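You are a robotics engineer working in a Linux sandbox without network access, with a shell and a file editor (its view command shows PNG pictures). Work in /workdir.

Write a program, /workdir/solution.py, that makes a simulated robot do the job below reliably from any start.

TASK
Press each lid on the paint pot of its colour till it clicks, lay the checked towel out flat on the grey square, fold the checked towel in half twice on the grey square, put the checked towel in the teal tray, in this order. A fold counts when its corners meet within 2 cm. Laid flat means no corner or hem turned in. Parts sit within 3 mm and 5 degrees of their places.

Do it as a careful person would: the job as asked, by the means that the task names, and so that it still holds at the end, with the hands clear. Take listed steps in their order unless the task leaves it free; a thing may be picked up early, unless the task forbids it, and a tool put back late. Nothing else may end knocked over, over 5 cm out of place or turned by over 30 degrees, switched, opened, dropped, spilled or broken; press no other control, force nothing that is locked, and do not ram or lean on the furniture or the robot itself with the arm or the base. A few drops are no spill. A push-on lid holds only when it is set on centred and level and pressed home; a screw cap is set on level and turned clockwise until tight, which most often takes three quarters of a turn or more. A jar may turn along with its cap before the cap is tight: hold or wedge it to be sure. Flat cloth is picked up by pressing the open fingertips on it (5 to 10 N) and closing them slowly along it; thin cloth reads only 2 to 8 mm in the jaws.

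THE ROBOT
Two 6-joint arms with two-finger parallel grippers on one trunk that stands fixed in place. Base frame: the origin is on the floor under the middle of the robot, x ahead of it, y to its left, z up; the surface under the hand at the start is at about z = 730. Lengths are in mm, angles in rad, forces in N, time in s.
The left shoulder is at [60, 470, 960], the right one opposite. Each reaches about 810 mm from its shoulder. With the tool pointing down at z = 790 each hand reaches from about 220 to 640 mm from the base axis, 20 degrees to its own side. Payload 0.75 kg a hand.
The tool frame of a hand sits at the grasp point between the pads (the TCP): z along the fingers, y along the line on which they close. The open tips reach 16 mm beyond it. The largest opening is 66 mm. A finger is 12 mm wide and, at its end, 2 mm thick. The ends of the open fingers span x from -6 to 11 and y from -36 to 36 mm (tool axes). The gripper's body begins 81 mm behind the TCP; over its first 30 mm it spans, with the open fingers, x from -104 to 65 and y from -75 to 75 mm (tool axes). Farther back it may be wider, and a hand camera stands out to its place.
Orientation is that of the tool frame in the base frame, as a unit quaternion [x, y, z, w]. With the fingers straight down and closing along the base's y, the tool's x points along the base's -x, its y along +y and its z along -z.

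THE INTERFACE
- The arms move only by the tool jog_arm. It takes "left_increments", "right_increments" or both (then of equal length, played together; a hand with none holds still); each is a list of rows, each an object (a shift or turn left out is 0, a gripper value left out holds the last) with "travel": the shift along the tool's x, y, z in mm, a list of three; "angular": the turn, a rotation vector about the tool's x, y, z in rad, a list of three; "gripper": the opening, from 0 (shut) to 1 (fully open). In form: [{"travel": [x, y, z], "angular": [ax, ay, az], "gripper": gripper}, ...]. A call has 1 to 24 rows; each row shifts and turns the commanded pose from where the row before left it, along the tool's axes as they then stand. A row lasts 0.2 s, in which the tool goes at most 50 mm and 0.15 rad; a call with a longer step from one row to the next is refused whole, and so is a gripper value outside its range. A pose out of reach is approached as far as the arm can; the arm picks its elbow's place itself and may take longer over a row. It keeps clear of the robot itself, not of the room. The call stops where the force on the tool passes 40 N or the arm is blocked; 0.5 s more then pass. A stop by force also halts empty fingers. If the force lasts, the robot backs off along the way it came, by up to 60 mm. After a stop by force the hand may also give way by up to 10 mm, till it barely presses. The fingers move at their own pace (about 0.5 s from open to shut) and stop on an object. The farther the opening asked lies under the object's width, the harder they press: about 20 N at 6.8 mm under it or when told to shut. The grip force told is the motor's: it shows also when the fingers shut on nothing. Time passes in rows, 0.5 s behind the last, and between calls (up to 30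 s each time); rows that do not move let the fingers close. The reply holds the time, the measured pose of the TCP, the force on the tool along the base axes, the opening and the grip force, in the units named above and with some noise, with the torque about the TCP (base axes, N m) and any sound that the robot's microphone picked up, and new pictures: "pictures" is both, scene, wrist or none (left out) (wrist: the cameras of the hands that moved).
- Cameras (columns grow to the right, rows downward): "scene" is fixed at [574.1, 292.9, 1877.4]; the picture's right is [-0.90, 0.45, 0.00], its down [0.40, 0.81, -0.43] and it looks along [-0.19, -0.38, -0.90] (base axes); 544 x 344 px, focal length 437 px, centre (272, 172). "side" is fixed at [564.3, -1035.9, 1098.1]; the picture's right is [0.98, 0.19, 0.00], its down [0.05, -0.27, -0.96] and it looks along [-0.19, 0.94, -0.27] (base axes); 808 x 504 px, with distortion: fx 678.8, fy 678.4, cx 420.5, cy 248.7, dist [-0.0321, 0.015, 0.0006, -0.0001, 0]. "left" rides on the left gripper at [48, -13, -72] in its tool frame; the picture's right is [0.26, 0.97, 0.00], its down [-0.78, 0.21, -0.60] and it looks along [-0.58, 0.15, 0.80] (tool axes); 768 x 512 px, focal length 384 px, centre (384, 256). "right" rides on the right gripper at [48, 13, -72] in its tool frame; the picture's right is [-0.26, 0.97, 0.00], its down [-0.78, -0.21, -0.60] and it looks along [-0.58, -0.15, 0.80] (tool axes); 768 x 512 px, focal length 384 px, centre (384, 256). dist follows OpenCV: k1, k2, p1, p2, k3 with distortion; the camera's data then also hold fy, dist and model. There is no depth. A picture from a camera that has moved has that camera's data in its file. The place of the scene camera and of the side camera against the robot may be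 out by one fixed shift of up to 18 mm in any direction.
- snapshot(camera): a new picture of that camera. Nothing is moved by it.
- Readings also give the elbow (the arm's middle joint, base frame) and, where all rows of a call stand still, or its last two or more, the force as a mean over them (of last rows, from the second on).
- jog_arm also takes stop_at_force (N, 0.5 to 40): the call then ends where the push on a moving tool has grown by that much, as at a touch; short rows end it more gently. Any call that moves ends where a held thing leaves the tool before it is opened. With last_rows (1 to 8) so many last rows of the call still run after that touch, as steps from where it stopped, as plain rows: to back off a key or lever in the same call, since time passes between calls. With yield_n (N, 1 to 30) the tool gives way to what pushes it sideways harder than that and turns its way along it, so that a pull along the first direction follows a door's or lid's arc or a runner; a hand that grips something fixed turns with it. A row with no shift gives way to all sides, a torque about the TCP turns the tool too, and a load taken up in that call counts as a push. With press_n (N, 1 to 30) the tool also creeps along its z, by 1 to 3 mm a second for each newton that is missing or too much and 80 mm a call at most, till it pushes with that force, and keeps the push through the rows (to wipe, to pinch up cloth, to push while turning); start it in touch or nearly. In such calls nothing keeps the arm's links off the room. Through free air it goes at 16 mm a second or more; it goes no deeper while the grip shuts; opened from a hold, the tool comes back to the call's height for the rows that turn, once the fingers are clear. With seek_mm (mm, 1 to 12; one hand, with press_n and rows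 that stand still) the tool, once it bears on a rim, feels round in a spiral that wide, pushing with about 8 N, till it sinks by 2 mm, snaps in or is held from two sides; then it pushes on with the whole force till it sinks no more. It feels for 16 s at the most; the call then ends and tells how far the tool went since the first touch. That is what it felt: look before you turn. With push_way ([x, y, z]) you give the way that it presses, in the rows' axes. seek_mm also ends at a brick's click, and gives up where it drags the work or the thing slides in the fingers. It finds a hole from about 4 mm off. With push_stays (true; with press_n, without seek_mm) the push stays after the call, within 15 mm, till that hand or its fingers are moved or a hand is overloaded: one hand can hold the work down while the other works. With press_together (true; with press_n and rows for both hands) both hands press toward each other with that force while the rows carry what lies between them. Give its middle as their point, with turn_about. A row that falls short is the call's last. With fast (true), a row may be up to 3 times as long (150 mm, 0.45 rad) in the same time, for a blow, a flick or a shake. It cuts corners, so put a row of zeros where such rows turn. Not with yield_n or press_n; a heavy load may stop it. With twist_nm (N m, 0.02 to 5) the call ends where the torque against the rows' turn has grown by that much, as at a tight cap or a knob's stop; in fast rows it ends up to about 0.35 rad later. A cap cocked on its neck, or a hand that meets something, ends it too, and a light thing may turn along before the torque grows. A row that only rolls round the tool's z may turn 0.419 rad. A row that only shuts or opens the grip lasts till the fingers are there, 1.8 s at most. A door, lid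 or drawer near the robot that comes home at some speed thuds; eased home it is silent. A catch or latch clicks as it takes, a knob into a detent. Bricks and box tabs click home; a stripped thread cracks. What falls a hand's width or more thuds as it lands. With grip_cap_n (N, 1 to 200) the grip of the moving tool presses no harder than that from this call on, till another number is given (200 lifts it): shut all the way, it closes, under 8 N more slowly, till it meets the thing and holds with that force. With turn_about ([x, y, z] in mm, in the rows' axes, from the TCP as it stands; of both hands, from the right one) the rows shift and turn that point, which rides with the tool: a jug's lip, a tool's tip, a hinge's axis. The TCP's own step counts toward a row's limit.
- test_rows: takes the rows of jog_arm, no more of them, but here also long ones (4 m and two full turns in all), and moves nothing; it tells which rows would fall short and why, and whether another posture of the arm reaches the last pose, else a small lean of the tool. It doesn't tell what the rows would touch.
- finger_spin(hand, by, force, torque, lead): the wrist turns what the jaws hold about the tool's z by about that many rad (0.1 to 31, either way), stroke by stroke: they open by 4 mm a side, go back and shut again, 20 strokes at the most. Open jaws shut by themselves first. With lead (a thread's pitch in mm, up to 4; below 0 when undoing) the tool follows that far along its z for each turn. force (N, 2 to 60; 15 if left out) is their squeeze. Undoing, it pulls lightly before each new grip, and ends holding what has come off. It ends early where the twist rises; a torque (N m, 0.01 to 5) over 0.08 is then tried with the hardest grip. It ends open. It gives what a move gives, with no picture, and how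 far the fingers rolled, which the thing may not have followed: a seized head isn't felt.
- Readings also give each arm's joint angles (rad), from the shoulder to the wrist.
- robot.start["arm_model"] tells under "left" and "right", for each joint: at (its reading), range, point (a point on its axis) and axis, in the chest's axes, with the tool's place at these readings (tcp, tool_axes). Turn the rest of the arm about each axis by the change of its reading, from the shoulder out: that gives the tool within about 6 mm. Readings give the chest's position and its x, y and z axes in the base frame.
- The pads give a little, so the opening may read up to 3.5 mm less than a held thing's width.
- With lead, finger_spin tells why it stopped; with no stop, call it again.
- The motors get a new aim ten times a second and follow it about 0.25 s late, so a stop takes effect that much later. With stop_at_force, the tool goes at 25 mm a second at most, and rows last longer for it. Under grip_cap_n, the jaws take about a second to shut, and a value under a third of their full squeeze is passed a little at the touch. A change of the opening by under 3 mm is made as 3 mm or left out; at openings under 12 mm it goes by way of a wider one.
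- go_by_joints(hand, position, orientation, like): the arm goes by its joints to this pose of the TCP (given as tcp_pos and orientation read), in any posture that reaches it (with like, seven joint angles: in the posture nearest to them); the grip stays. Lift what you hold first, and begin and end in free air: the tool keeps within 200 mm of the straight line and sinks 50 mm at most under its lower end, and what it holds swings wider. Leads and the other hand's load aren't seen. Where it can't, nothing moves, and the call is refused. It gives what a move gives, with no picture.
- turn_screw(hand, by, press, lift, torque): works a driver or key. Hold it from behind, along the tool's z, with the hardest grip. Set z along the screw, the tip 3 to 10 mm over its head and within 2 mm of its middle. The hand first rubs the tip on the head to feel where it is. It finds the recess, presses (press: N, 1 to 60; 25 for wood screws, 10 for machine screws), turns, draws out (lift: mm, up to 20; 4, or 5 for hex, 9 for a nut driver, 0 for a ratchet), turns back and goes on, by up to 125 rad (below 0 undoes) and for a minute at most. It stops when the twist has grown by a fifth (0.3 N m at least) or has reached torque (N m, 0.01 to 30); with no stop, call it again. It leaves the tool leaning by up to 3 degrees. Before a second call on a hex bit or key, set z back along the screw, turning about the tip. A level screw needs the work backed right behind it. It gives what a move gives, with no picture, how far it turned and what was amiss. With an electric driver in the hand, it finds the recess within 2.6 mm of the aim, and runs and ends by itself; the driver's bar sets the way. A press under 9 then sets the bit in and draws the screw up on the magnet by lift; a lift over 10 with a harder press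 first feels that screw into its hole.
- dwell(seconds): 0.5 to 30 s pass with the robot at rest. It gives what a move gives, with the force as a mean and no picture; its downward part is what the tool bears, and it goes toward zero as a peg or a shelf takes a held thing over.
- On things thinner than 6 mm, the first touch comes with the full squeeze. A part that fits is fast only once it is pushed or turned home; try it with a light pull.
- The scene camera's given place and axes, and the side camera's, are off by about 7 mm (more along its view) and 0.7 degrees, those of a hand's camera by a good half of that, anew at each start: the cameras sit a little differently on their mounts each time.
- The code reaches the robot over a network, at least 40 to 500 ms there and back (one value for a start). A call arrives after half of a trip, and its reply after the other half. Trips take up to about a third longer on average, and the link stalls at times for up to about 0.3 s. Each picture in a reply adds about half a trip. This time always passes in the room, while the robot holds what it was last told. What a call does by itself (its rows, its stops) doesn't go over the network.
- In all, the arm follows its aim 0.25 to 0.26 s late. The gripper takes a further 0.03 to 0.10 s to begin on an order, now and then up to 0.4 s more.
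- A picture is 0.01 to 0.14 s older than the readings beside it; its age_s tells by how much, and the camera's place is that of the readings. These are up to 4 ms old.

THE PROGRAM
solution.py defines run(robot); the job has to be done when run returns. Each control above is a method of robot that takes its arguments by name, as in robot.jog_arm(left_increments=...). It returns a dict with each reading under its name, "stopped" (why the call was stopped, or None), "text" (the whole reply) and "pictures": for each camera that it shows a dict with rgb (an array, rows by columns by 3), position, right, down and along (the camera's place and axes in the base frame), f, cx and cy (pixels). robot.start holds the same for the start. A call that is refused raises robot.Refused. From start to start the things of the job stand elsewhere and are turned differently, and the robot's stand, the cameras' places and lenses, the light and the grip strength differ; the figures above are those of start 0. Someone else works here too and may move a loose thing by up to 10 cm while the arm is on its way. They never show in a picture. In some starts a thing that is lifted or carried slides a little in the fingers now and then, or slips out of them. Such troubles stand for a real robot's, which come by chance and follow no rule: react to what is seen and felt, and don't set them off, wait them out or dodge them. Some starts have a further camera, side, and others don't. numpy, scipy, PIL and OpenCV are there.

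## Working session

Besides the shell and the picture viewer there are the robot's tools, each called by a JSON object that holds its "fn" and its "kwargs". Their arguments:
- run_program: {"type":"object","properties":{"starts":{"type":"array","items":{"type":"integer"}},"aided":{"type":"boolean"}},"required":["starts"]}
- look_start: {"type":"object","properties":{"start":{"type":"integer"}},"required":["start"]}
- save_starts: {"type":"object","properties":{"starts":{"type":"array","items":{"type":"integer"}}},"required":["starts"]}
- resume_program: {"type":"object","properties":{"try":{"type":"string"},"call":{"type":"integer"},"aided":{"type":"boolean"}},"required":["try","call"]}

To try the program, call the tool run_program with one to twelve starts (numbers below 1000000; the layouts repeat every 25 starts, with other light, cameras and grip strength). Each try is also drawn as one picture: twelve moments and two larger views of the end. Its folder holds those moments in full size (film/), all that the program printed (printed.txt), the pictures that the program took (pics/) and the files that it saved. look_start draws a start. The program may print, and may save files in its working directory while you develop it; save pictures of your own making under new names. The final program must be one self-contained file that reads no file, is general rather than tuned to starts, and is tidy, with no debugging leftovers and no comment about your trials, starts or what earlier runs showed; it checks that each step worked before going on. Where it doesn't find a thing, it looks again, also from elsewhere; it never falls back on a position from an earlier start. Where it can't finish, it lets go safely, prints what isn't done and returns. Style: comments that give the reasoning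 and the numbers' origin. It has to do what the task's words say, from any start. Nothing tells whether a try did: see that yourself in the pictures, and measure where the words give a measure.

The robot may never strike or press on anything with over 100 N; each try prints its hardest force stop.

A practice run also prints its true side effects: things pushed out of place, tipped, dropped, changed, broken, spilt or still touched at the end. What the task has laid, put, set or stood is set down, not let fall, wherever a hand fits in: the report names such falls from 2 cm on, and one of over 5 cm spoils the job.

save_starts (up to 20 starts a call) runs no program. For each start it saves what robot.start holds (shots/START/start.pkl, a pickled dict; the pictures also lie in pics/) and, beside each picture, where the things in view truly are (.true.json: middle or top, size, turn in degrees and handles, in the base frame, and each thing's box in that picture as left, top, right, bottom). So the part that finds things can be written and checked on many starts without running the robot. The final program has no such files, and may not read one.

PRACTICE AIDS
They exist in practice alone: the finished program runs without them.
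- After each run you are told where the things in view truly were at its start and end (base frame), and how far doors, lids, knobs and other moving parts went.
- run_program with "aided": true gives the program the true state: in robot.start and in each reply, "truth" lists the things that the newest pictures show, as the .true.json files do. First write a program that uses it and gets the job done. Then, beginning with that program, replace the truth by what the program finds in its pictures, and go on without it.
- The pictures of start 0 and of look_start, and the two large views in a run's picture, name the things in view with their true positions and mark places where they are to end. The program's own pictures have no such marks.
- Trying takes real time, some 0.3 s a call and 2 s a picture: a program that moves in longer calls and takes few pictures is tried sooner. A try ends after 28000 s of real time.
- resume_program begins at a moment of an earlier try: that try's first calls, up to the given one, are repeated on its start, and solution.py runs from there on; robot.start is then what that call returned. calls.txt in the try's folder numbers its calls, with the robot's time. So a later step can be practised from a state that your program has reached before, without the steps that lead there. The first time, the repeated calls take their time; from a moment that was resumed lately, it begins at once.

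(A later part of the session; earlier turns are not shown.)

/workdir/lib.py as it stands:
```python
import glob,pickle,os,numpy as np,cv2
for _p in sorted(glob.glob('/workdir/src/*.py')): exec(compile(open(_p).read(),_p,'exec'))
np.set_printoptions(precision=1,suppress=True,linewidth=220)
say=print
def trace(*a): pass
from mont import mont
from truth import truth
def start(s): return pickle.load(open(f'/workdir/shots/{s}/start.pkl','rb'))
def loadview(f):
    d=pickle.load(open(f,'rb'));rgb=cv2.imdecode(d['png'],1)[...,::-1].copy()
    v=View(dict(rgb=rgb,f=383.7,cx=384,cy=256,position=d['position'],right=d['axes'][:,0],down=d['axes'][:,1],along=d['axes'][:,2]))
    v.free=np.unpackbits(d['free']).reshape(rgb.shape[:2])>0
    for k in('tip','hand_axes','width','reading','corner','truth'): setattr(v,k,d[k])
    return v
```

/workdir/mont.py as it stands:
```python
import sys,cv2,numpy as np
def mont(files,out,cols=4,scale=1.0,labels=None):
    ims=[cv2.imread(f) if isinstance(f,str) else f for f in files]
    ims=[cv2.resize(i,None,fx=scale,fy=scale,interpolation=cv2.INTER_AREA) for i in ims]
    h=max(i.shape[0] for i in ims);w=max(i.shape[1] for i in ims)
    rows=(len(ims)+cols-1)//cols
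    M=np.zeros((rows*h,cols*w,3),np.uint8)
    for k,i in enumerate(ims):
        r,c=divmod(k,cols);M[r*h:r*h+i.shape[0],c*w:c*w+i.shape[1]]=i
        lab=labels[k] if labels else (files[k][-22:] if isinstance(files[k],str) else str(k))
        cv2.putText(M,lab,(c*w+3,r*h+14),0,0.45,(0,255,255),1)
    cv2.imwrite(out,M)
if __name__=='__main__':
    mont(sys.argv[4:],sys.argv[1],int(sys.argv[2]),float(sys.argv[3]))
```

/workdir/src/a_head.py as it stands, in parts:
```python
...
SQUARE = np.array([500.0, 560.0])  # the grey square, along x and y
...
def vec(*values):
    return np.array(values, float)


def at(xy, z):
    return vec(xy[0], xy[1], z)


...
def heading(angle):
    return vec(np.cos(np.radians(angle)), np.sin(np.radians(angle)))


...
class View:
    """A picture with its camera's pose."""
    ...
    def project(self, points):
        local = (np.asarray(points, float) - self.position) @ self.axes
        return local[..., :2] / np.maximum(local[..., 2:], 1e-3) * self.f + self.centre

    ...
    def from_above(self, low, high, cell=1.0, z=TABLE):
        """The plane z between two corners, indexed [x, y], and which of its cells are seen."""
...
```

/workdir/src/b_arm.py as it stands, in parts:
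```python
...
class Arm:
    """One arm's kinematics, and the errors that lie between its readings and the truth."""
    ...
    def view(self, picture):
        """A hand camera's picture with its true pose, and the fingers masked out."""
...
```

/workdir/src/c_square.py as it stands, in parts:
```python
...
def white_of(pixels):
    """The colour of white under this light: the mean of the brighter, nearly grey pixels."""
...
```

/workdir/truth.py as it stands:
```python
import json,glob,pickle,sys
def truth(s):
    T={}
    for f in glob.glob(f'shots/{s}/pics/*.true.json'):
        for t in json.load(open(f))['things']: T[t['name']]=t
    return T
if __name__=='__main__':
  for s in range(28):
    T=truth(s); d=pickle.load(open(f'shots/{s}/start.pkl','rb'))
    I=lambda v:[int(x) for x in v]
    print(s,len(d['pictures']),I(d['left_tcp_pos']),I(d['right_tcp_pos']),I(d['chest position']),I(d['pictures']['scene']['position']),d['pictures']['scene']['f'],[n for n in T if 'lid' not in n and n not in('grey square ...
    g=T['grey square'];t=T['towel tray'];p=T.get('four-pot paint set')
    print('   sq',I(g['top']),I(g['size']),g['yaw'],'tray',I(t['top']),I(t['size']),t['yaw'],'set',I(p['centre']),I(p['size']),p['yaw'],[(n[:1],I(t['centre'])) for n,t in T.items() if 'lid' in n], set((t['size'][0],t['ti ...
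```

```bash
cd /workdir; cat runs/008_start0/log.txt; for s in 3 7 23; do grep -E '^cal|STATE' runs/008_start$s/log.txt; echo; done; cat shots/0/pics/000_right.true.json | head -c 1800
```

```text
#1 run/calibrate l t=3/4 [294.4 116.1 973.7] roll -0.8 lean 1 F [ 3 -4  0] w 66.0 0.1 
#2 run/calibrate/look l t=4/6 [294.3 116.5 973.3] roll -0.8 lean 1 F [ 3 -4  1] w 66.0 0.0 
cal left [176.2 -79.7] [ 0.2  0.5  0.5 -0.3 -1.4 -1.  -0.   0.   0. ] [ 0.1 -0.1  4.8 -1.5  2.3 -0.6] pred [ 7.8 -2.3  0. ] [-0. -0.  0.]
#3 run/calibrate l t=7/11 [396.3  57.8 814.1] roll -3.2 lean 16 F [-3  3  1] w 66.0 0.0 
#4 run/calibrate/look l t=8/14 [396.9  57.3 814.3] roll -3.3 lean 16 F [-3  2  0] w 66.0 0.0 
cal left [176.2 -79.7] [-0.5  0.6  0.1 -0.5 -1.4 -1.7  0.2  0.   0. ] [-4.7  0.   5.5 -7.1  4.7 -0.7] pred [-4.8 -3.1 -0.6] [0.1 0.2 0.1]
#5 run/calibrate l t=13/20 [474.6 219.7 810.3] roll 0.3 lean 0 F [-4  2  0] w 66.0 0.1 
#6 run/calibrate/look l t=14/23 [474.9 220.  810.2] roll 0.2 lean 0 F [-4  2  0] w 66.0 0.1 
cal left [176.2 -79.7] [ 0.2  0.2 -0.  -0.6 -0.5 -1.   0.1 -0.3 -0. ] [-4.4  4.   9.1 -4.9  5.7 -1.1] pred [-1.9  6.3 -1. ] [ 0.  -0.4  0. ]
#7 run/calibrate l t=19/31 [287.2 173.7 789.6] roll 1.5 lean 2 F [ 3 -4 -1] w 66.0 0.1 
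#8 run/calibrate/look l t=20/34 [287.1 173.6 789.5] roll 1.4 lean 1 F [ 4 -3 -2] w 66.0 0.1 
cal left [176.2 -79.7] [ 0.2  0.2 -0.1 -0.6 -0.4 -0.9  0.2 -0.3 -0. ] [-4.7  4.3  9.6 -5.3  6.3 -1.1] pred [ 0.1 -0.6  0.6] [ 0.1  0.1 -0.1]
#9 run/calibrate l t=23/37 [320.9 322.8 984.6] roll 2.3 lean 20 F [ 0 -1 -2] w 66.0 0.2 
#10 run/calibrate/look l t=24/40 [321.2 323.7 986.2] roll 2.4 lean 20 F [ 0  0 -2] w 66.0 0.1 
cal left [176.2 -79.7] [ 0.1  0.1  0.  -0.6 -0.4 -1.   0.2 -0.3 -0. ] [-4.3  4.2 10.3 -5.5  4.9 -0.6] pred [ 1.6  0.8 -0.7] [-0.  0.  0.]
#11 run/calibrate r t=27/44 [ 266.5 -144.7  959.7] roll -0.3 lean 1 F [-3 -3 -1] w 66.0 0.0 
#12 run/calibrate/look r t=28/47 [ 267.4 -142.9  960.1] roll -0.4 lean 1 F [-2 -3  0] w 66.0 0.0 
cal right [176.2 -79.7] [ 0.2 -0.2 -0.2  0.4  2.7 -1.  -0.   0.  -0. ] [-0.2 -0.2 -2.9  3.6  3.8  0.4] pred [0. 0. 0.] [ 0. -0. -0.]
#13 run/calibrate r t=31/52 [296.5 -30.5 840.4] roll -0.2 lean 0 F [-4 -6  0] w 66.0 0.0 
#14 run/calibrate/look r t=32/54 [296.4 -29.3 840.1] roll -0.1 lean 0 F [-2 -6  1] w 66.0 0.0 
cal right [176.2 -79.7] [-0.2 -0.  -0.3  0.4  2.7 -1.2 -0.  -0.  -0. ] [-0.2  2.5 -3.1  3.9  4.   0.4] pred [-2.8 -1.9  0.8] [0.1 0.1 0. ]
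#15 run/calibrate r t=38/60 [404.2 -56.8 869.4] roll -0.2 lean 0 F [-5 -6  0] w 66.0 0.1 
#16 run/calibrate/look r t=39/63 [404.3 -56.8 869.6] roll -0.1 lean 1 F [-4 -5  0] w 66.0 0.0 
cal right [176.2 -79.7] [-1.3 -0.2 -0.3  0.4  2.9 -2.4 -0.  -0.1 -0. ] [ 1.8  1.1 -1.9 -2.6 11.1  0.3] pred [-3.5  0.2 -0.8] [-0.1 -0.2 -0.1]
#17 run/calibrate r t=42/67 [ 289.8 -246.6 1004.5] roll -9.9 lean 20 F [3 4 2] w 66.0 0.0 
#18 run/calibrate/look r t=43/70 [ 289.1 -247.7 1004.3] roll -9.9 lean 20 F [3 4 1] w 66.0 0.1 
cal right [176.2 -79.7] [-1.1 -0.1 -0.2  0.4  2.7 -2.1 -0.  -0.1 -0. ] [ 1.7  1.5 -3.8 -1.1  9.4 -0. ] pred [-0.2  0.7 -1. ] [-0.3 -0.1 -0. ]
#19 run/calibrate r t=45/72 [ 370.2 -243.2  926.4] roll -0.8 lean 1 F [-4 -3 -1] w 66.0 0.1 
#20 run/calibrate/look r t=46/74 [ 371.2 -242.9  925.9] roll -0.7 lean 1 F [-5 -3 -1] w 66.0 0.0 
cal right [176.2 -79.7] [-1.   0.  -0.3  0.4  2.7 -2.  -0.  -0.1 -0. ] [ 1.8  1.6 -4.6 -0.4  8.8 -0.3] pred [-1.1 -0.1 -1.3] [-0.1  0.1  0. ]
STATE 20 {'corner': [176.21, -79.69], 'left': [0.002, 0.00101, 0.00041, -0.01094, -0.00758, -0.01831, 0.0027, -0.0052, -0.00029, -4.3227, 4.23221, 10.3175, -5.53626, 4.86926, -0.63559], 'right': [-0.01675, 0.00016, -0.00504, 0.00763, 0.04648, -0.03539, -4e-05, -0.00236, -0.00083, 1.76643, 1.56094, -4.63809, -0.35683, 8.75869, -0.26451]}
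#21 run r t=50/77 [ 335.9 -326.3  996.3] roll -0.6 lean 1 F [4 2 1] w 66.0 0.2 
#22 run/look r t=51/80 [ 335.2 -326.8  996.2] roll -0.7 lean 1 F [ 3  0 -1] w 66.0 0.1 
#23 run r t=53/82 [ 425.1 -400.1  935.3] roll 0.7 lean 1 F [-5 -2 -1] w 66.0 0.1 
#24 run/look r t=54/84 [ 426.4 -400.1  935.1] roll 0.8 lean 1 F [-4  0  0] w 66.0 0.2 
#25 run r t=56/87 [ 480.6 -332.3  900. ] roll 0.1 lean 0 F [-6 -1 -1] w 66.0 0.1 
#26 run/look r t=57/89 [ 481.2 -332.   899.9] roll 0.1 lean 0 F [-4 -2 -1] w 66.0 0.0 
#27 run r t=62/94 [ 401.3 -378.6  841.5] roll 1.3 lean 2 F [ 5  2 -2] w 66.0 0.0 
#28 run/look r t=63/97 [ 401.  -378.8  841.4] roll 1.4 lean 2 F [ 5  1 -1] w 66.0 0.1 
#29 TOWEL  [[232, -80, 749], [248, -161, 731], [428, -328, 731], [377, -182, 746]] 0.28 788.0 edges [ 84.5 245.5 155.4 177.3]
cal left [222.2  19.2] [ 0.9 -0.  -0.  -4.7  1.2 -1.8 -0.   0.1  0. ] [-0.3 -0.2 -0.9 -4.1 -5.1  0.1] pred [-4.2 24.8  0. ] [ 0. -0.  0.]
cal left [222.2  19.2] [ 0.8  0.   0.  -4.5  1.  -1.8 -0.1  0.3  0. ] [-1.9  1.5 -1.7 -5.8 -3.1  0.2] pred [-0.5 -2.5 -0.7] [-0.  -0.1 -0.2]
cal left [222.2  19.2] [ 0.9 -0.2  0.  -4.6  1.2 -1.7 -0.   0.3  0. ] [-1.2  2.7 -0.5 -6.2 -3.9 -0.1] pred [-1.1  1.6 -0.4] [-0.2  0.  -0. ]
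cal left [222.2  19.2] [ 1.3 -0.   0.1 -4.7  1.  -1.3 -0.   0.2  0. ] [-2.3  1.7 -2.4 -3.6 -0.5 -0.5] pred [-2.6 -1.2 -0. ] [-0.1  0.1 -0. ]
cal left [222.2  19.2] [ 1.4 -0.1  0.4 -4.7  0.8 -1.2 -0.1  0.2  0. ] [-2.2  1.3 -2.6 -2.5 -0.9 -0.1] pred [-0.1  1.6 -0.5] [-0.1  0.1  0.1]
cal right [222.2  19.2] [ 0.9  0.3  0.2 -1.9 -0.8 -0.7  0.   0.  -0. ] [-0.1  0.7  2.1 -8.1  2.4 -0.3] pred [0. 0. 0.] [-0.  0. -0.]
cal right [222.2  19.2] [ 0.8  0.3  0.2 -1.6 -0.5 -0.9  0.3 -0.1 -0. ] [ 0.3  2.3  2.3 -7.1  3.3 -0.3] pred [-1.3 -1.5  0.1] [ 0.4 -0.1  0. ]
cal right [222.2  19.2] [ 0.4  0.1  0.1 -1.6 -0.3 -1.3  0.4 -0.1 -0. ] [  1.    1.3   4.3 -10.2   6.3  -0.3] pred [-1.7 -1.1 -0.8] [-0.  0. -0.]
cal right [222.2  19.2] [ 0.   0.2 -0.2 -1.5 -0.1 -1.6  0.4 -0.1 -0. ] [  1.    1.    4.9 -13.2   7.6   0. ] pred [ 0.9 -0.7 -0.7] [-0.   0.2  0. ]
cal right [222.2  19.2] [ 0.1  0.2 -0.1 -1.5 -0.2 -1.5  0.4 -0.1 -0. ] [  1.1   1.1   4.1 -12.3   7.3  -0.2] pred [-0.7 -0.2 -0.8] [0.  0.1 0. ]
STATE 20 {'corner': [222.19, 19.25], 'left': [0.02366, -0.00209, 0.00618, -0.08207, 0.01419, -0.02166, -0.00123, 0.00373, 0.00031, -2.15867, 1.29106, -2.58563, -2.49685, -0.93809, -0.08033], 'right': [0.00232, 0.00426, -0.0021, -0.02679, -0.00383, -0.02695, 0.00727, -0.00225, -0.00059, 1.06711, 1.1246, 4.06626, -12.33811, 7.26536, -0.15681]}

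cal left [232.5 -82.2] [ 0.2 -0.1 -0.1 -1.1 -1.6 -0.4 -0.  -0.   0. ] [ 0.1 -0.2  0.1 -3.3  2.1 -0. ] pred [ 1.5 -1.8  0. ] [0. 0. 0.]
cal left [232.5 -82.2] [ 0.6  0.1 -0.3 -1.2 -1.7 -0.1  0.1  0.  -0. ] [ 1.3  0.4 -0.1 -2.3  3.4 -0. ] pred [1.3 0.3 0.9] [ 0.1 -0.1  0.1]
cal left [232.5 -82.2] [ 0.5  0.2 -0.3 -1.2 -1.8 -0.2  0.1  0.1  0. ] [ 1.  -0.  -0.5 -2.6  3.8  0.1] pred [ 0.6 -0.7  0.4] [-0.  0.  0.]
cal left [232.5 -82.2] [ 0.4  0.1 -0.2 -1.1 -1.8 -0.3  0.1  0.1  0. ] [ 1.3 -0.  -0.5 -3.2  2.7  0. ] pred [ 0.3  0.6 -0.2] [ 0.1 -0.1 -0. ]
cal left [232.5 -82.2] [ 0.4  0.1  0.  -1.1 -1.9 -0.2  0.   0.1  0. ] [ 1.4 -0.3 -0.6 -2.4  2.4  0.3] pred [ 0.2  1.  -0.2] [-0.2  0.  -0. ]
cal right [232.5 -82.2] [ 0.4  0.  -0.  -1.5  0.5 -1.1 -0.   0.  -0. ] [-0.3 -0.5 -0.2  6.   5.6  0. ] pred [0. 0. 0.] [ 0. -0.  0.]
cal right [232.5 -82.2] [ 0.5 -0.1  0.1 -1.5  0.2 -1.  -0.3  0.1 -0. ] [-1.4 -2.   0.4  5.   3.3 -0.1] pred [-0.   0.8  1.3] [-0.2 -0.1 -0. ]
cal right [232.5 -82.2] [ 0.5  0.1  0.1 -1.5  0.2 -1.  -0.1  0.  -0. ] [-1.3 -1.7 -0.2  5.3  3.3  0.1] pred [-0.  -0.2  0.7] [ 0.4 -0.1  0.1]
cal right [232.5 -82.2] [ 0.5  0.1  0.1 -1.4  0.2 -1.  -0.1  0.  -0. ] [-1.2 -1.7 -0.6  5.3  3.2  0.1] pred [-0.1  0.   0.4] [-0.1 -0.1 -0. ]
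STATE 26 {'corner': [232.51, -82.21], 'left': [0.0078, 0.00093, 2e-05, -0.01977, -0.03353, -0.00407, 0.00087, 0.00203, 0.00011, 1.41027, -0.31348, -0.63302, -2.37067, 2.38028, 0.33407], 'right': [0.00911, 0.00229, 0.00188, -0.0246, 0.00335, -0.0174, -0.00145, 0.00023, -0.00018, -1.20927, -1.66705, -0.62396, 5.33154, 3.24176, 0.14045]}

cal left [282.6  66.2] [-0.8  0.1  0.1  4.5 -0.6  1.3  0.  -0.1 -0. ] [ 0.4  0.3  0.9  3.8  5.  -0.1] pred [-18.6 -12.2   0. ] [ 0. -0. -0.]
cal left [282.6  66.2] [-1.4  0.  -0.1  4.4 -0.3  0.8  0.1 -0.1 -0. ] [-3.1 -0.8  2.6  2.5  5.2 -0.2] pred [-4.3 -1.3 -0.4] [-0.1  0.1  0. ]
cal left [282.6  66.2] [-0.8  0.2 -0.2  4.3 -0.2  1.4  0.  -0.3 -0. ] [-4.2  0.1  2.7  3.4  9.3 -0.1] pred [0.1 2.3 0.9] [ 0.1 -0.2 -0. ]
cal left [282.6  66.2] [-1.1  0.1 -0.3  4.4 -0.1  1.1  0.1 -0.2 -0. ] [-3.5  0.5  3.4  2.   7.1 -0.2] pred [1.1 1.1 0.3] [0.3 0.  0. ]
cal left [282.6  66.2] [-1.2  0.1 -0.5  4.4  0.1  1.   0.1 -0.2 -0. ] [-3.4  0.9  4.1  1.   6.6 -0.5] pred [ 1.2 -0.8  0.2] [ 0.1 -0.  -0.1]
cal right [282.6  66.2] [ 0.3  0.1  0.  -1.6 -1.3  1.6  0.1 -0.   0. ] [-0.   0.7  1.  -7.7  4.  -0.1] pred [0. 0. 0.] [-0.  0. -0.]
cal right [282.6  66.2] [ 0.  -0.  -0.1 -1.7 -0.9  1.3 -0.1 -0.1 -0. ] [ 0.8  4.3  2.5 -6.5  6.3 -0.2] pred [-3.1 -4.2 -1.2] [ 0.1  0.3 -0. ]
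cal right [282.6  66.2] [ 0.7  0.1 -0.1 -2.  -0.8  2.  -0.2 -0.4 -0. ] [ 0.2  5.3  1.7 -0.4  2.5 -0.2] pred [1.1 0.  1.7] [ 0.  -0.5 -0.3]
cal right [282.6  66.2] [ 0.5  0.1 -0.1 -1.9 -0.7  1.8 -0.1 -0.4 -0. ] [ 0.3  5.2  1.7 -2.1  3.5 -0.2] pred [ 1.2 -0.  -0.6] [0.1 0.1 0.1]
cal right [282.6  66.2] [ 0.6  0.1 -0.2 -2.  -0.7  1.9 -0.1 -0.4 -0. ] [ 0.5  5.3  1.5 -1.7  3.3 -0.2] pred [-0.6  0.7 -0.7] [ 0.1 -0.   0. ]
STATE 20 {'corner': [282.56, 66.23], 'left': [-0.02039, 0.00208, -0.00949, 0.07639, 0.00153, 0.01728, 0.0023, -0.00342, -0.00036, -3.4034, 0.92701, 4.12065, 0.97167, 6.58571, -0.45254], 'right': [0.00998, 0.00167, -0.00273, -0.03415, -0.01226, 0.03268, -0.00246, -0.0069, -0.00016, 0.45979, 5.30701, 1.51346, -1.68332, 3.34831, -0.23728]}

{"time_s": 0.0, "things": [{"name": "four-pot paint set", "centre": [411.0, -517.0, 750.0], "size": [44.0, 216.0, 41.0], "yaw": -90.0, "tilt": 0, "foot_top_z": [730.0, 771.0], "box": [247, 108, 344, 281]}, {"name": "blue paint lid", "centre": [272.0, -402.0, 735.0], "size": [34.0, 34.0, 11.0], "yaw": -98.0, "tilt": 0, "foot_top_z": [730.0, 741.0], "box": [345, 34, 381, 75]}, {"name": "yellow paint lid", "centre": [425.0, -298.0, 735.0], "size": [34.0, 34.0, 11.0], "yaw": 15.0, "tilt": 0, "foot_top_z": [730.0, 741.0], "box": [469, 165, 497, 191]}, {"name": "purple paint lid", "centre": [397.0, -446.0, 735.0], "size": [34.0, 34.0, 11.0], "yaw": -85.0, "tilt": 0, "foot_top_z": [730.0, 741.0], "box": [340, 165, 370, 196]}, {"name": "orange paint lid", "centre": [451.0, -447.0, 735.0], "size": [34.0, 34.0, 11.0], "yaw": 83.0, "tilt": 0, "foot_top_z": [730.0, 741.0], "box": [352, 206, 380, 234]}, {"name": "checked towel", "centre": [320.0, -221.0, 747.0], "corners": [[378.0, -360.0, 736.0], [428.0, -328.0, 731.0], [232.0, -80.0, 749.0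], [232.0, -80.0, 749.0]], "top_z": 788.0, "own_corners": [[232.0, -80.0, 749.0], [248.0, -161.0, 731.0], [428.0, -328.0, 731.0], [377.0, -182.0, 746.0]], "lies_open": 0.28, "box": [421, 0, 686, 182]}, {"name": "grey square", "top": [430.0, 195.0, 730.0], "size": [560.0, 500.0], "yaw": -90.0}, {"name": "towel tray", "top": [572.0, -260.0, 734.0], "size": [274.0, 209.0], "yaw": -90.0}, {"name": "teal tray", "centre": [572.0, -260.0, 742.0], "size": [280.0, 215.0, 25.0], "yaw": -90.0, "tilt": 0, "foot_top_z": [730.0, 755.0], "box": [408, 202, 569, 348]}]}
```

```bash
cd /workdir; cat > tmp/t5.py <<'E'
from lib import *
ims=[]
for s in (0,3,7,23):
    fs=sorted(glob.glob(f'runs/008_start{s}/v*_right.pkl'))[-4:]
    T=truth(s);c=np.array(T['grey square']['top'][:2])-SQUARE/2
    for f in fs[1:]:
        v=loadview(f);im=v.rgb[...,::-1].copy();off=at(v.corner-c,0)
        for k,t in T.items():
            if 'lid' in k:
                p=np.array(t['centre']);p[2]=741
                ring=[p+off+17*at(heading(a),0) for a in range(0,360,30)]
                for q in v.project(ring): cv2.circle(im,tuple(np.round(q).astype(int)),1,(0,255,0),-1)
        for side in(-1,1):
            for x in(-3,0,3):
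                q=v.project(v.tip+v.hand_axes@vec(x,side*v.width/2,0));cv2.circle(im,tuple(np.round(q).astype(int)),1,(0,255,255),-1)
        ims.append(im)
mont(ims,'tmp/a.png',3,0.8)
E
python3 -c "exec(open('tmp/t5.py').read())"
```

```text
(no output)
```

View /workdir/tmp/a.png

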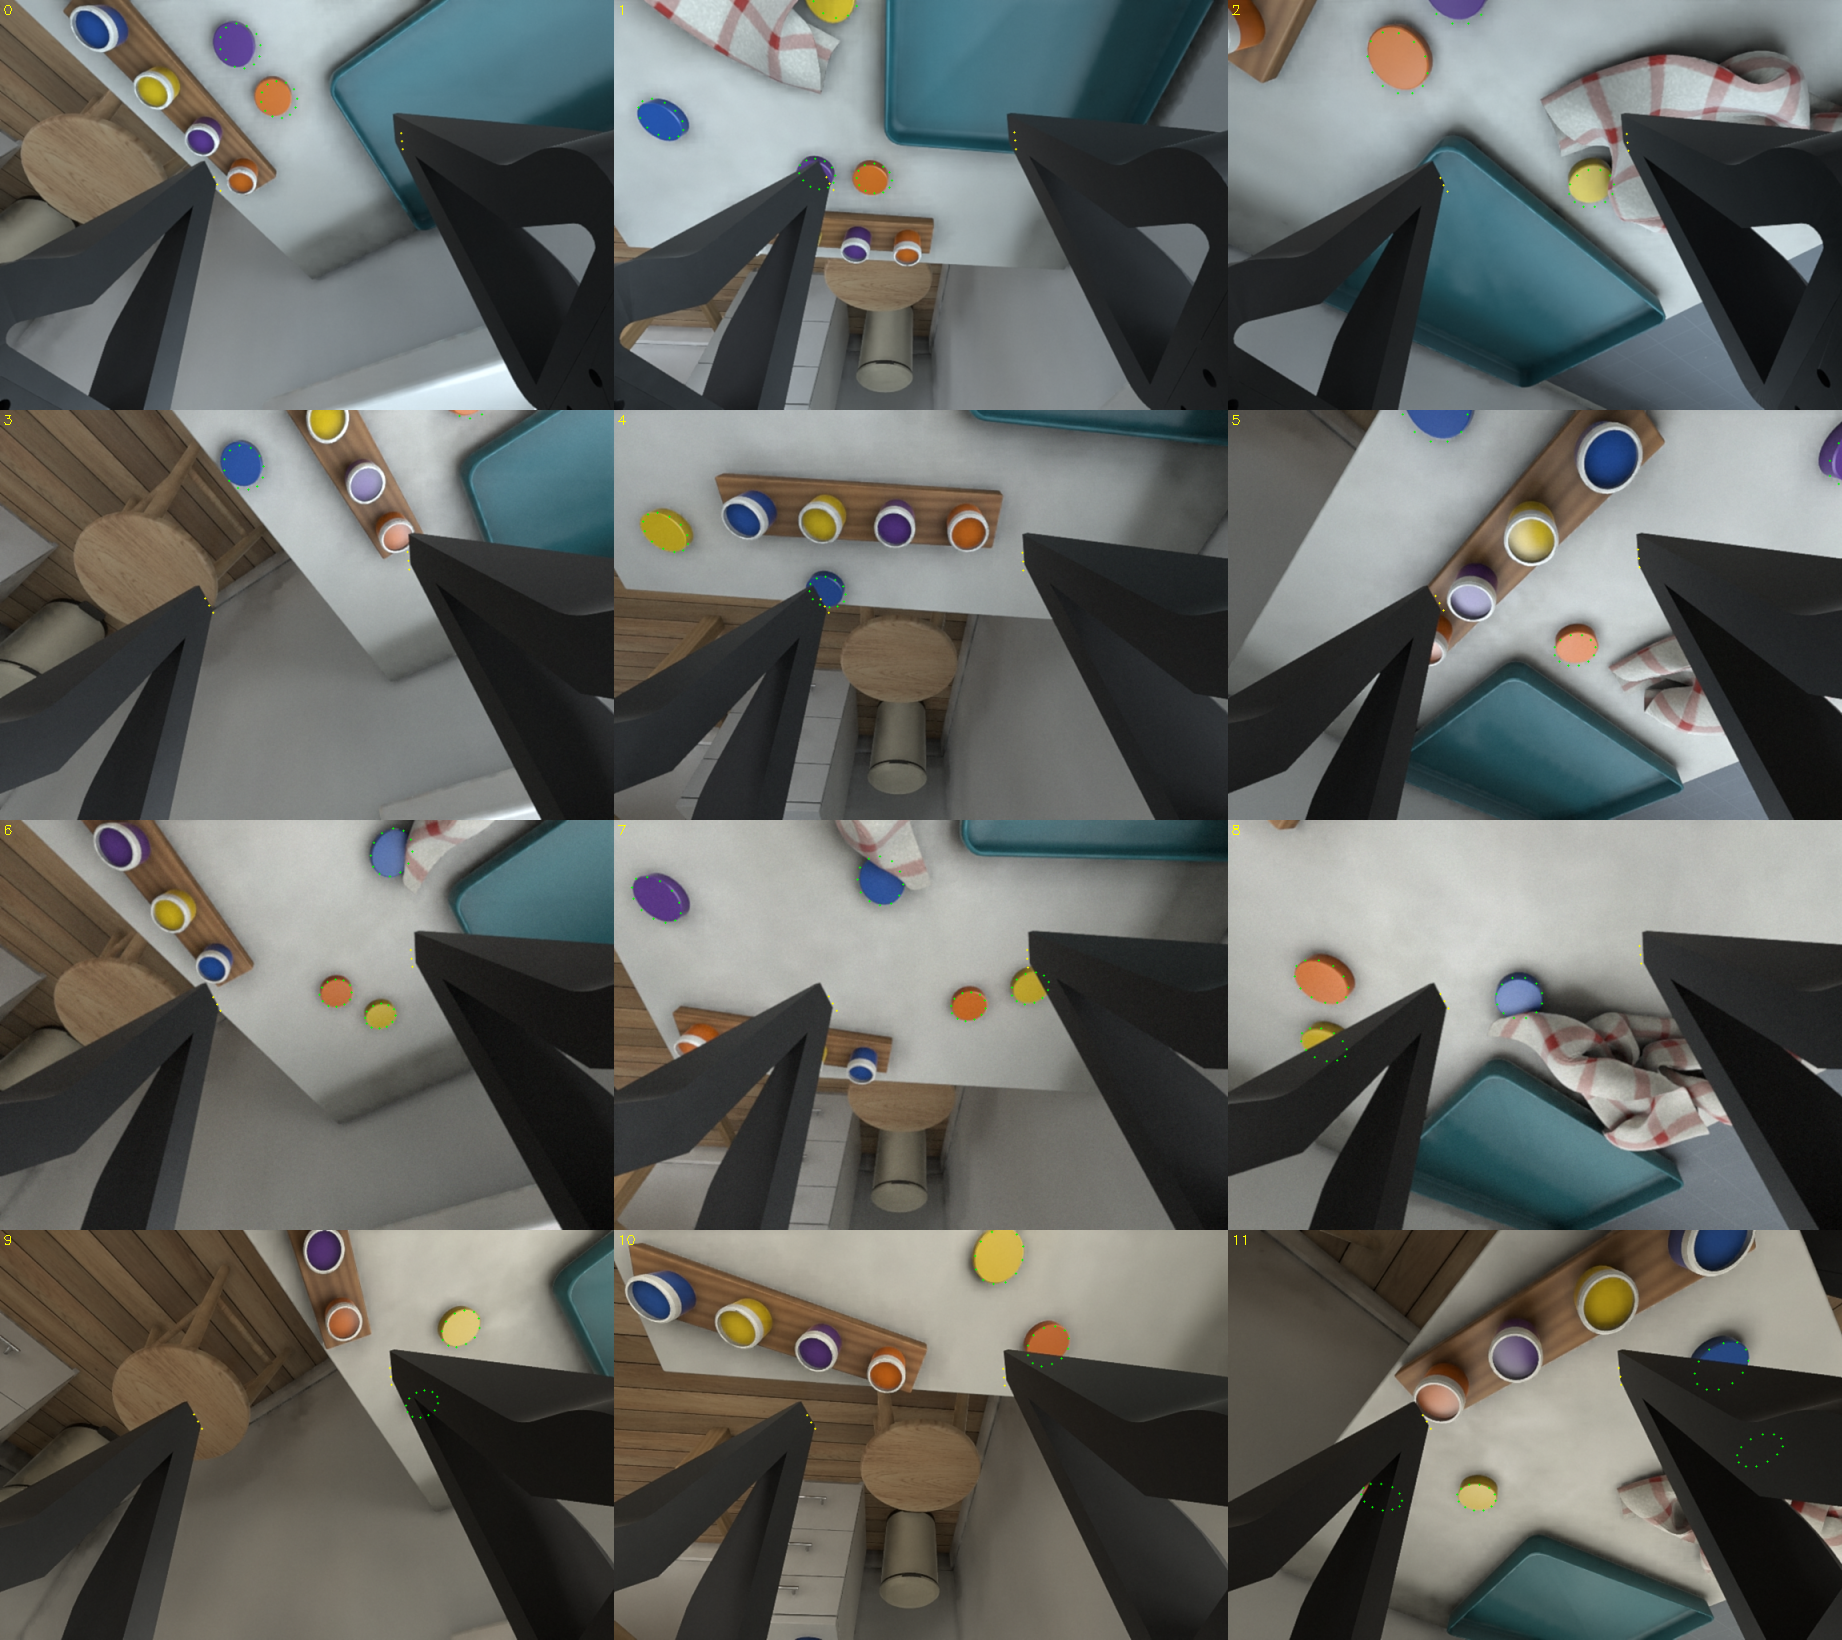

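```bash
cd /workdir; cat > tmp/t6.py <<'E'
from lib import *
ims=[]
for s,k in((3,-1),(3,-2),(23,-1),(23,-2)):
    f=sorted(glob.glob(f'runs/008_start{s}/v*_right.pkl'))[k]
    T=truth(s);c=np.array(T['grey square']['top'][:2])-SQUARE/2
    v=loadview(f);p=np.array(T['four-pot paint set']['centre'][:2])+v.corner-c
    im,seen=v.from_above(p-(125,45),p+(125,45),0.17,771)
    im=im.transpose(1,0,2)[...,::-1].astype(np.uint8).copy()
    print(v.position-at(p,771),T['four-pot paint set']['yaw'])
    for x in range(-120,121,10):
        u=int((x+125)/0.17);cv2.line(im,(u,0),(u,12),(0,255,0));cv2.putText(im,str(x),(u-10,26),0,0.4,(0,255,0))
    ims.append(im)
cv2.imwrite('tmp/a.png',np.vstack(ims[:3]))
E
python3 -c "exec(open('tmp/t6.py').read())"
```

```text
[-75.1 -45.8 155.8] -88.0
[ 37.3  85.3 213.5] -88.0
[-25.2 -46.3 158.3] -105.0
[ 93.4  88.  216.7] -105.0
```

View /workdir/tmp/a.png

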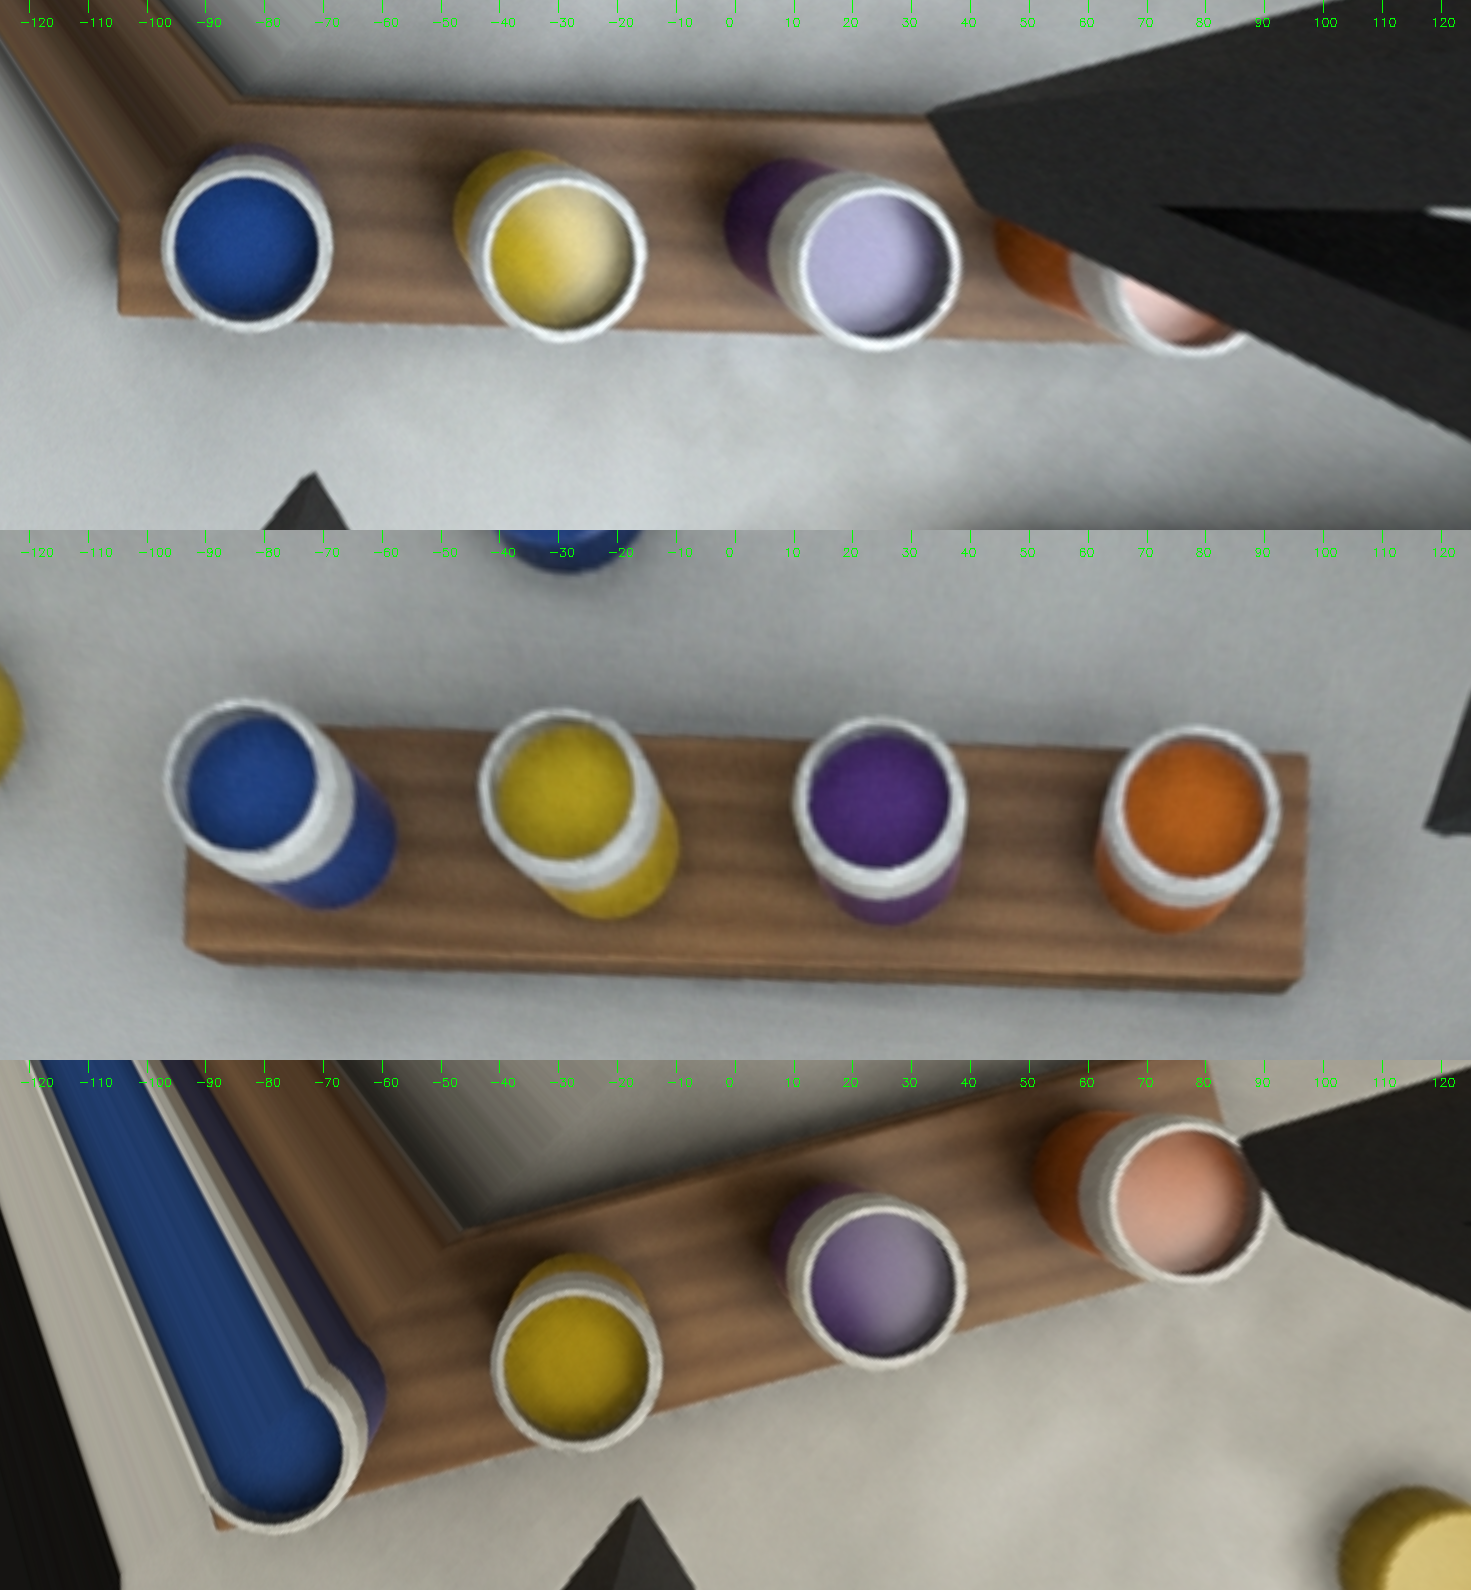

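```bash
cd /workdir; cat > tmp/t7.py <<'E'
from lib import *
import collections
S=collections.defaultdict(list)
for s in range(28):
    d=start(s);T=truth(s)
    for cam in('right','scene'):
        tj=__import__('json').load(open(f'shots/{s}/pics/000_{cam}.true.json'))['things']
        v=View(d['pictures'][cam]);rgb=v.rgb.astype(np.float32)
        if cam=='right': v=Arm('right',d).view(d['pictures'][cam])
        c=np.array(T['grey square']['top'][:2])
        im,seen=v.from_above(c+(-250,-740),c+(200,-290),3)
        w=white_of(im[seen]);S['white'+cam].append(w)
        for t in tj:
            if 'lid' in t['name'] or t['name']=='teal tray':
                l,tp,r,b=t['box'];u,vv=(l+r)//2,(tp+b)//2
                if not v.free[vv,u]: continue
                p=rgb[vv-1:vv+2,u-1:u+2].mean((0,1))/w
                h=cv2.cvtColor(p.reshape(1,1,3).astype(np.float32),cv2.COLOR_RGB2HSV)[0,0]
                S[t['name']+cam].append(h*(1,100,100))
for k,v in sorted(S.items()):
    print(k,len(v),np.percentile(v,[0,5,50,95,100],axis=0).T.round().astype(int).tolist())
E
python3 -c "exec(open('tmp/t7.py').read())"
```

```text
Traceback (most recent call last):
  File "<string>", line 1, in <module>
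    exec(open('tmp/t7.py').read())
    ~~~~^^^^^^^^^^^^^^^^^^^^^^^^^^
  File "<string>", line 15, in <module>
KeyError: 'box'
```

```bash
cd /workdir; sed -i "s/if 'lid' in t\['name'\] or t\['name'\]=='teal tray':/if 'box' in t and ('lid' in t['name'] or t['name']=='teal tray'):/" tmp/t7.py; python3 -c "exec(open('tmp/t7.py').read())"
cat > tmp/t8.py <<'E'
from lib import *
ims=[]
for s in range(25):
    d=start(s);T=truth(s);v=View(d['pictures']['scene'])
    c=np.array(T['grey square']['top'][:2])
    im,seen=v.from_above(c+(-320,-820),c+(290,-220),1.6,741);im[~seen]=0
    ims.append(im[::-1,::-1,::-1].astype(np.uint8).copy())
mont(ims,'tmp/a.png',5,1)
E
python3 -c "exec(open('tmp/t8.py').read())"
```

```text
blue paint lidright 20 [[220, 221, 221, 223, 224], [34, 36, 54, 68, 70], [75, 75, 88, 97, 103]]
blue paint lidscene 28 [[219, 219, 220, 221, 221], [64, 65, 72, 74, 75], [69, 70, 78, 86, 86]]
orange paint lidright 27 [[17, 19, 21, 24, 24], [44, 44, 53, 75, 76], [39, 77, 106, 113, 114]]
orange paint lidscene 27 [[22, 22, 25, 26, 27], [71, 71, 80, 82, 83], [66, 84, 100, 106, 107]]
purple paint lidright 15 [[259, 259, 264, 265, 266], [28, 37, 48, 55, 56], [57, 61, 73, 81, 89]]
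purple paint lidscene 28 [[263, 264, 265, 266, 268], [48, 52, 57, 58, 59], [55, 56, 67, 72, 73]]
teal trayright 5 [[192, 192, 193, 194, 195], [32, 33, 37, 43, 43], [47, 49, 56, 73, 77]]
teal trayscene 20 [[191, 191, 192, 194, 195], [36, 36, 44, 52, 53], [48, 48, 53, 61, 63]]
whiteright 28 [[179, 184, 212, 235, 238], [181, 186, 218, 239, 240], [168, 180, 218, 236, 242]]
whitescene 28 [[168, 173, 195, 219, 225], [167, 176, 202, 225, 226], [159, 173, 201, 227, 234]]
yellow paint lidright 23 [[46, 47, 48, 50, 55], [34, 36, 58, 74, 78], [58, 79, 108, 116, 118]]
yellow paint lidscene 28 [[47, 47, 49, 50, 50], [65, 69, 80, 82, 83], [53, 80, 101, 107, 112]]
```

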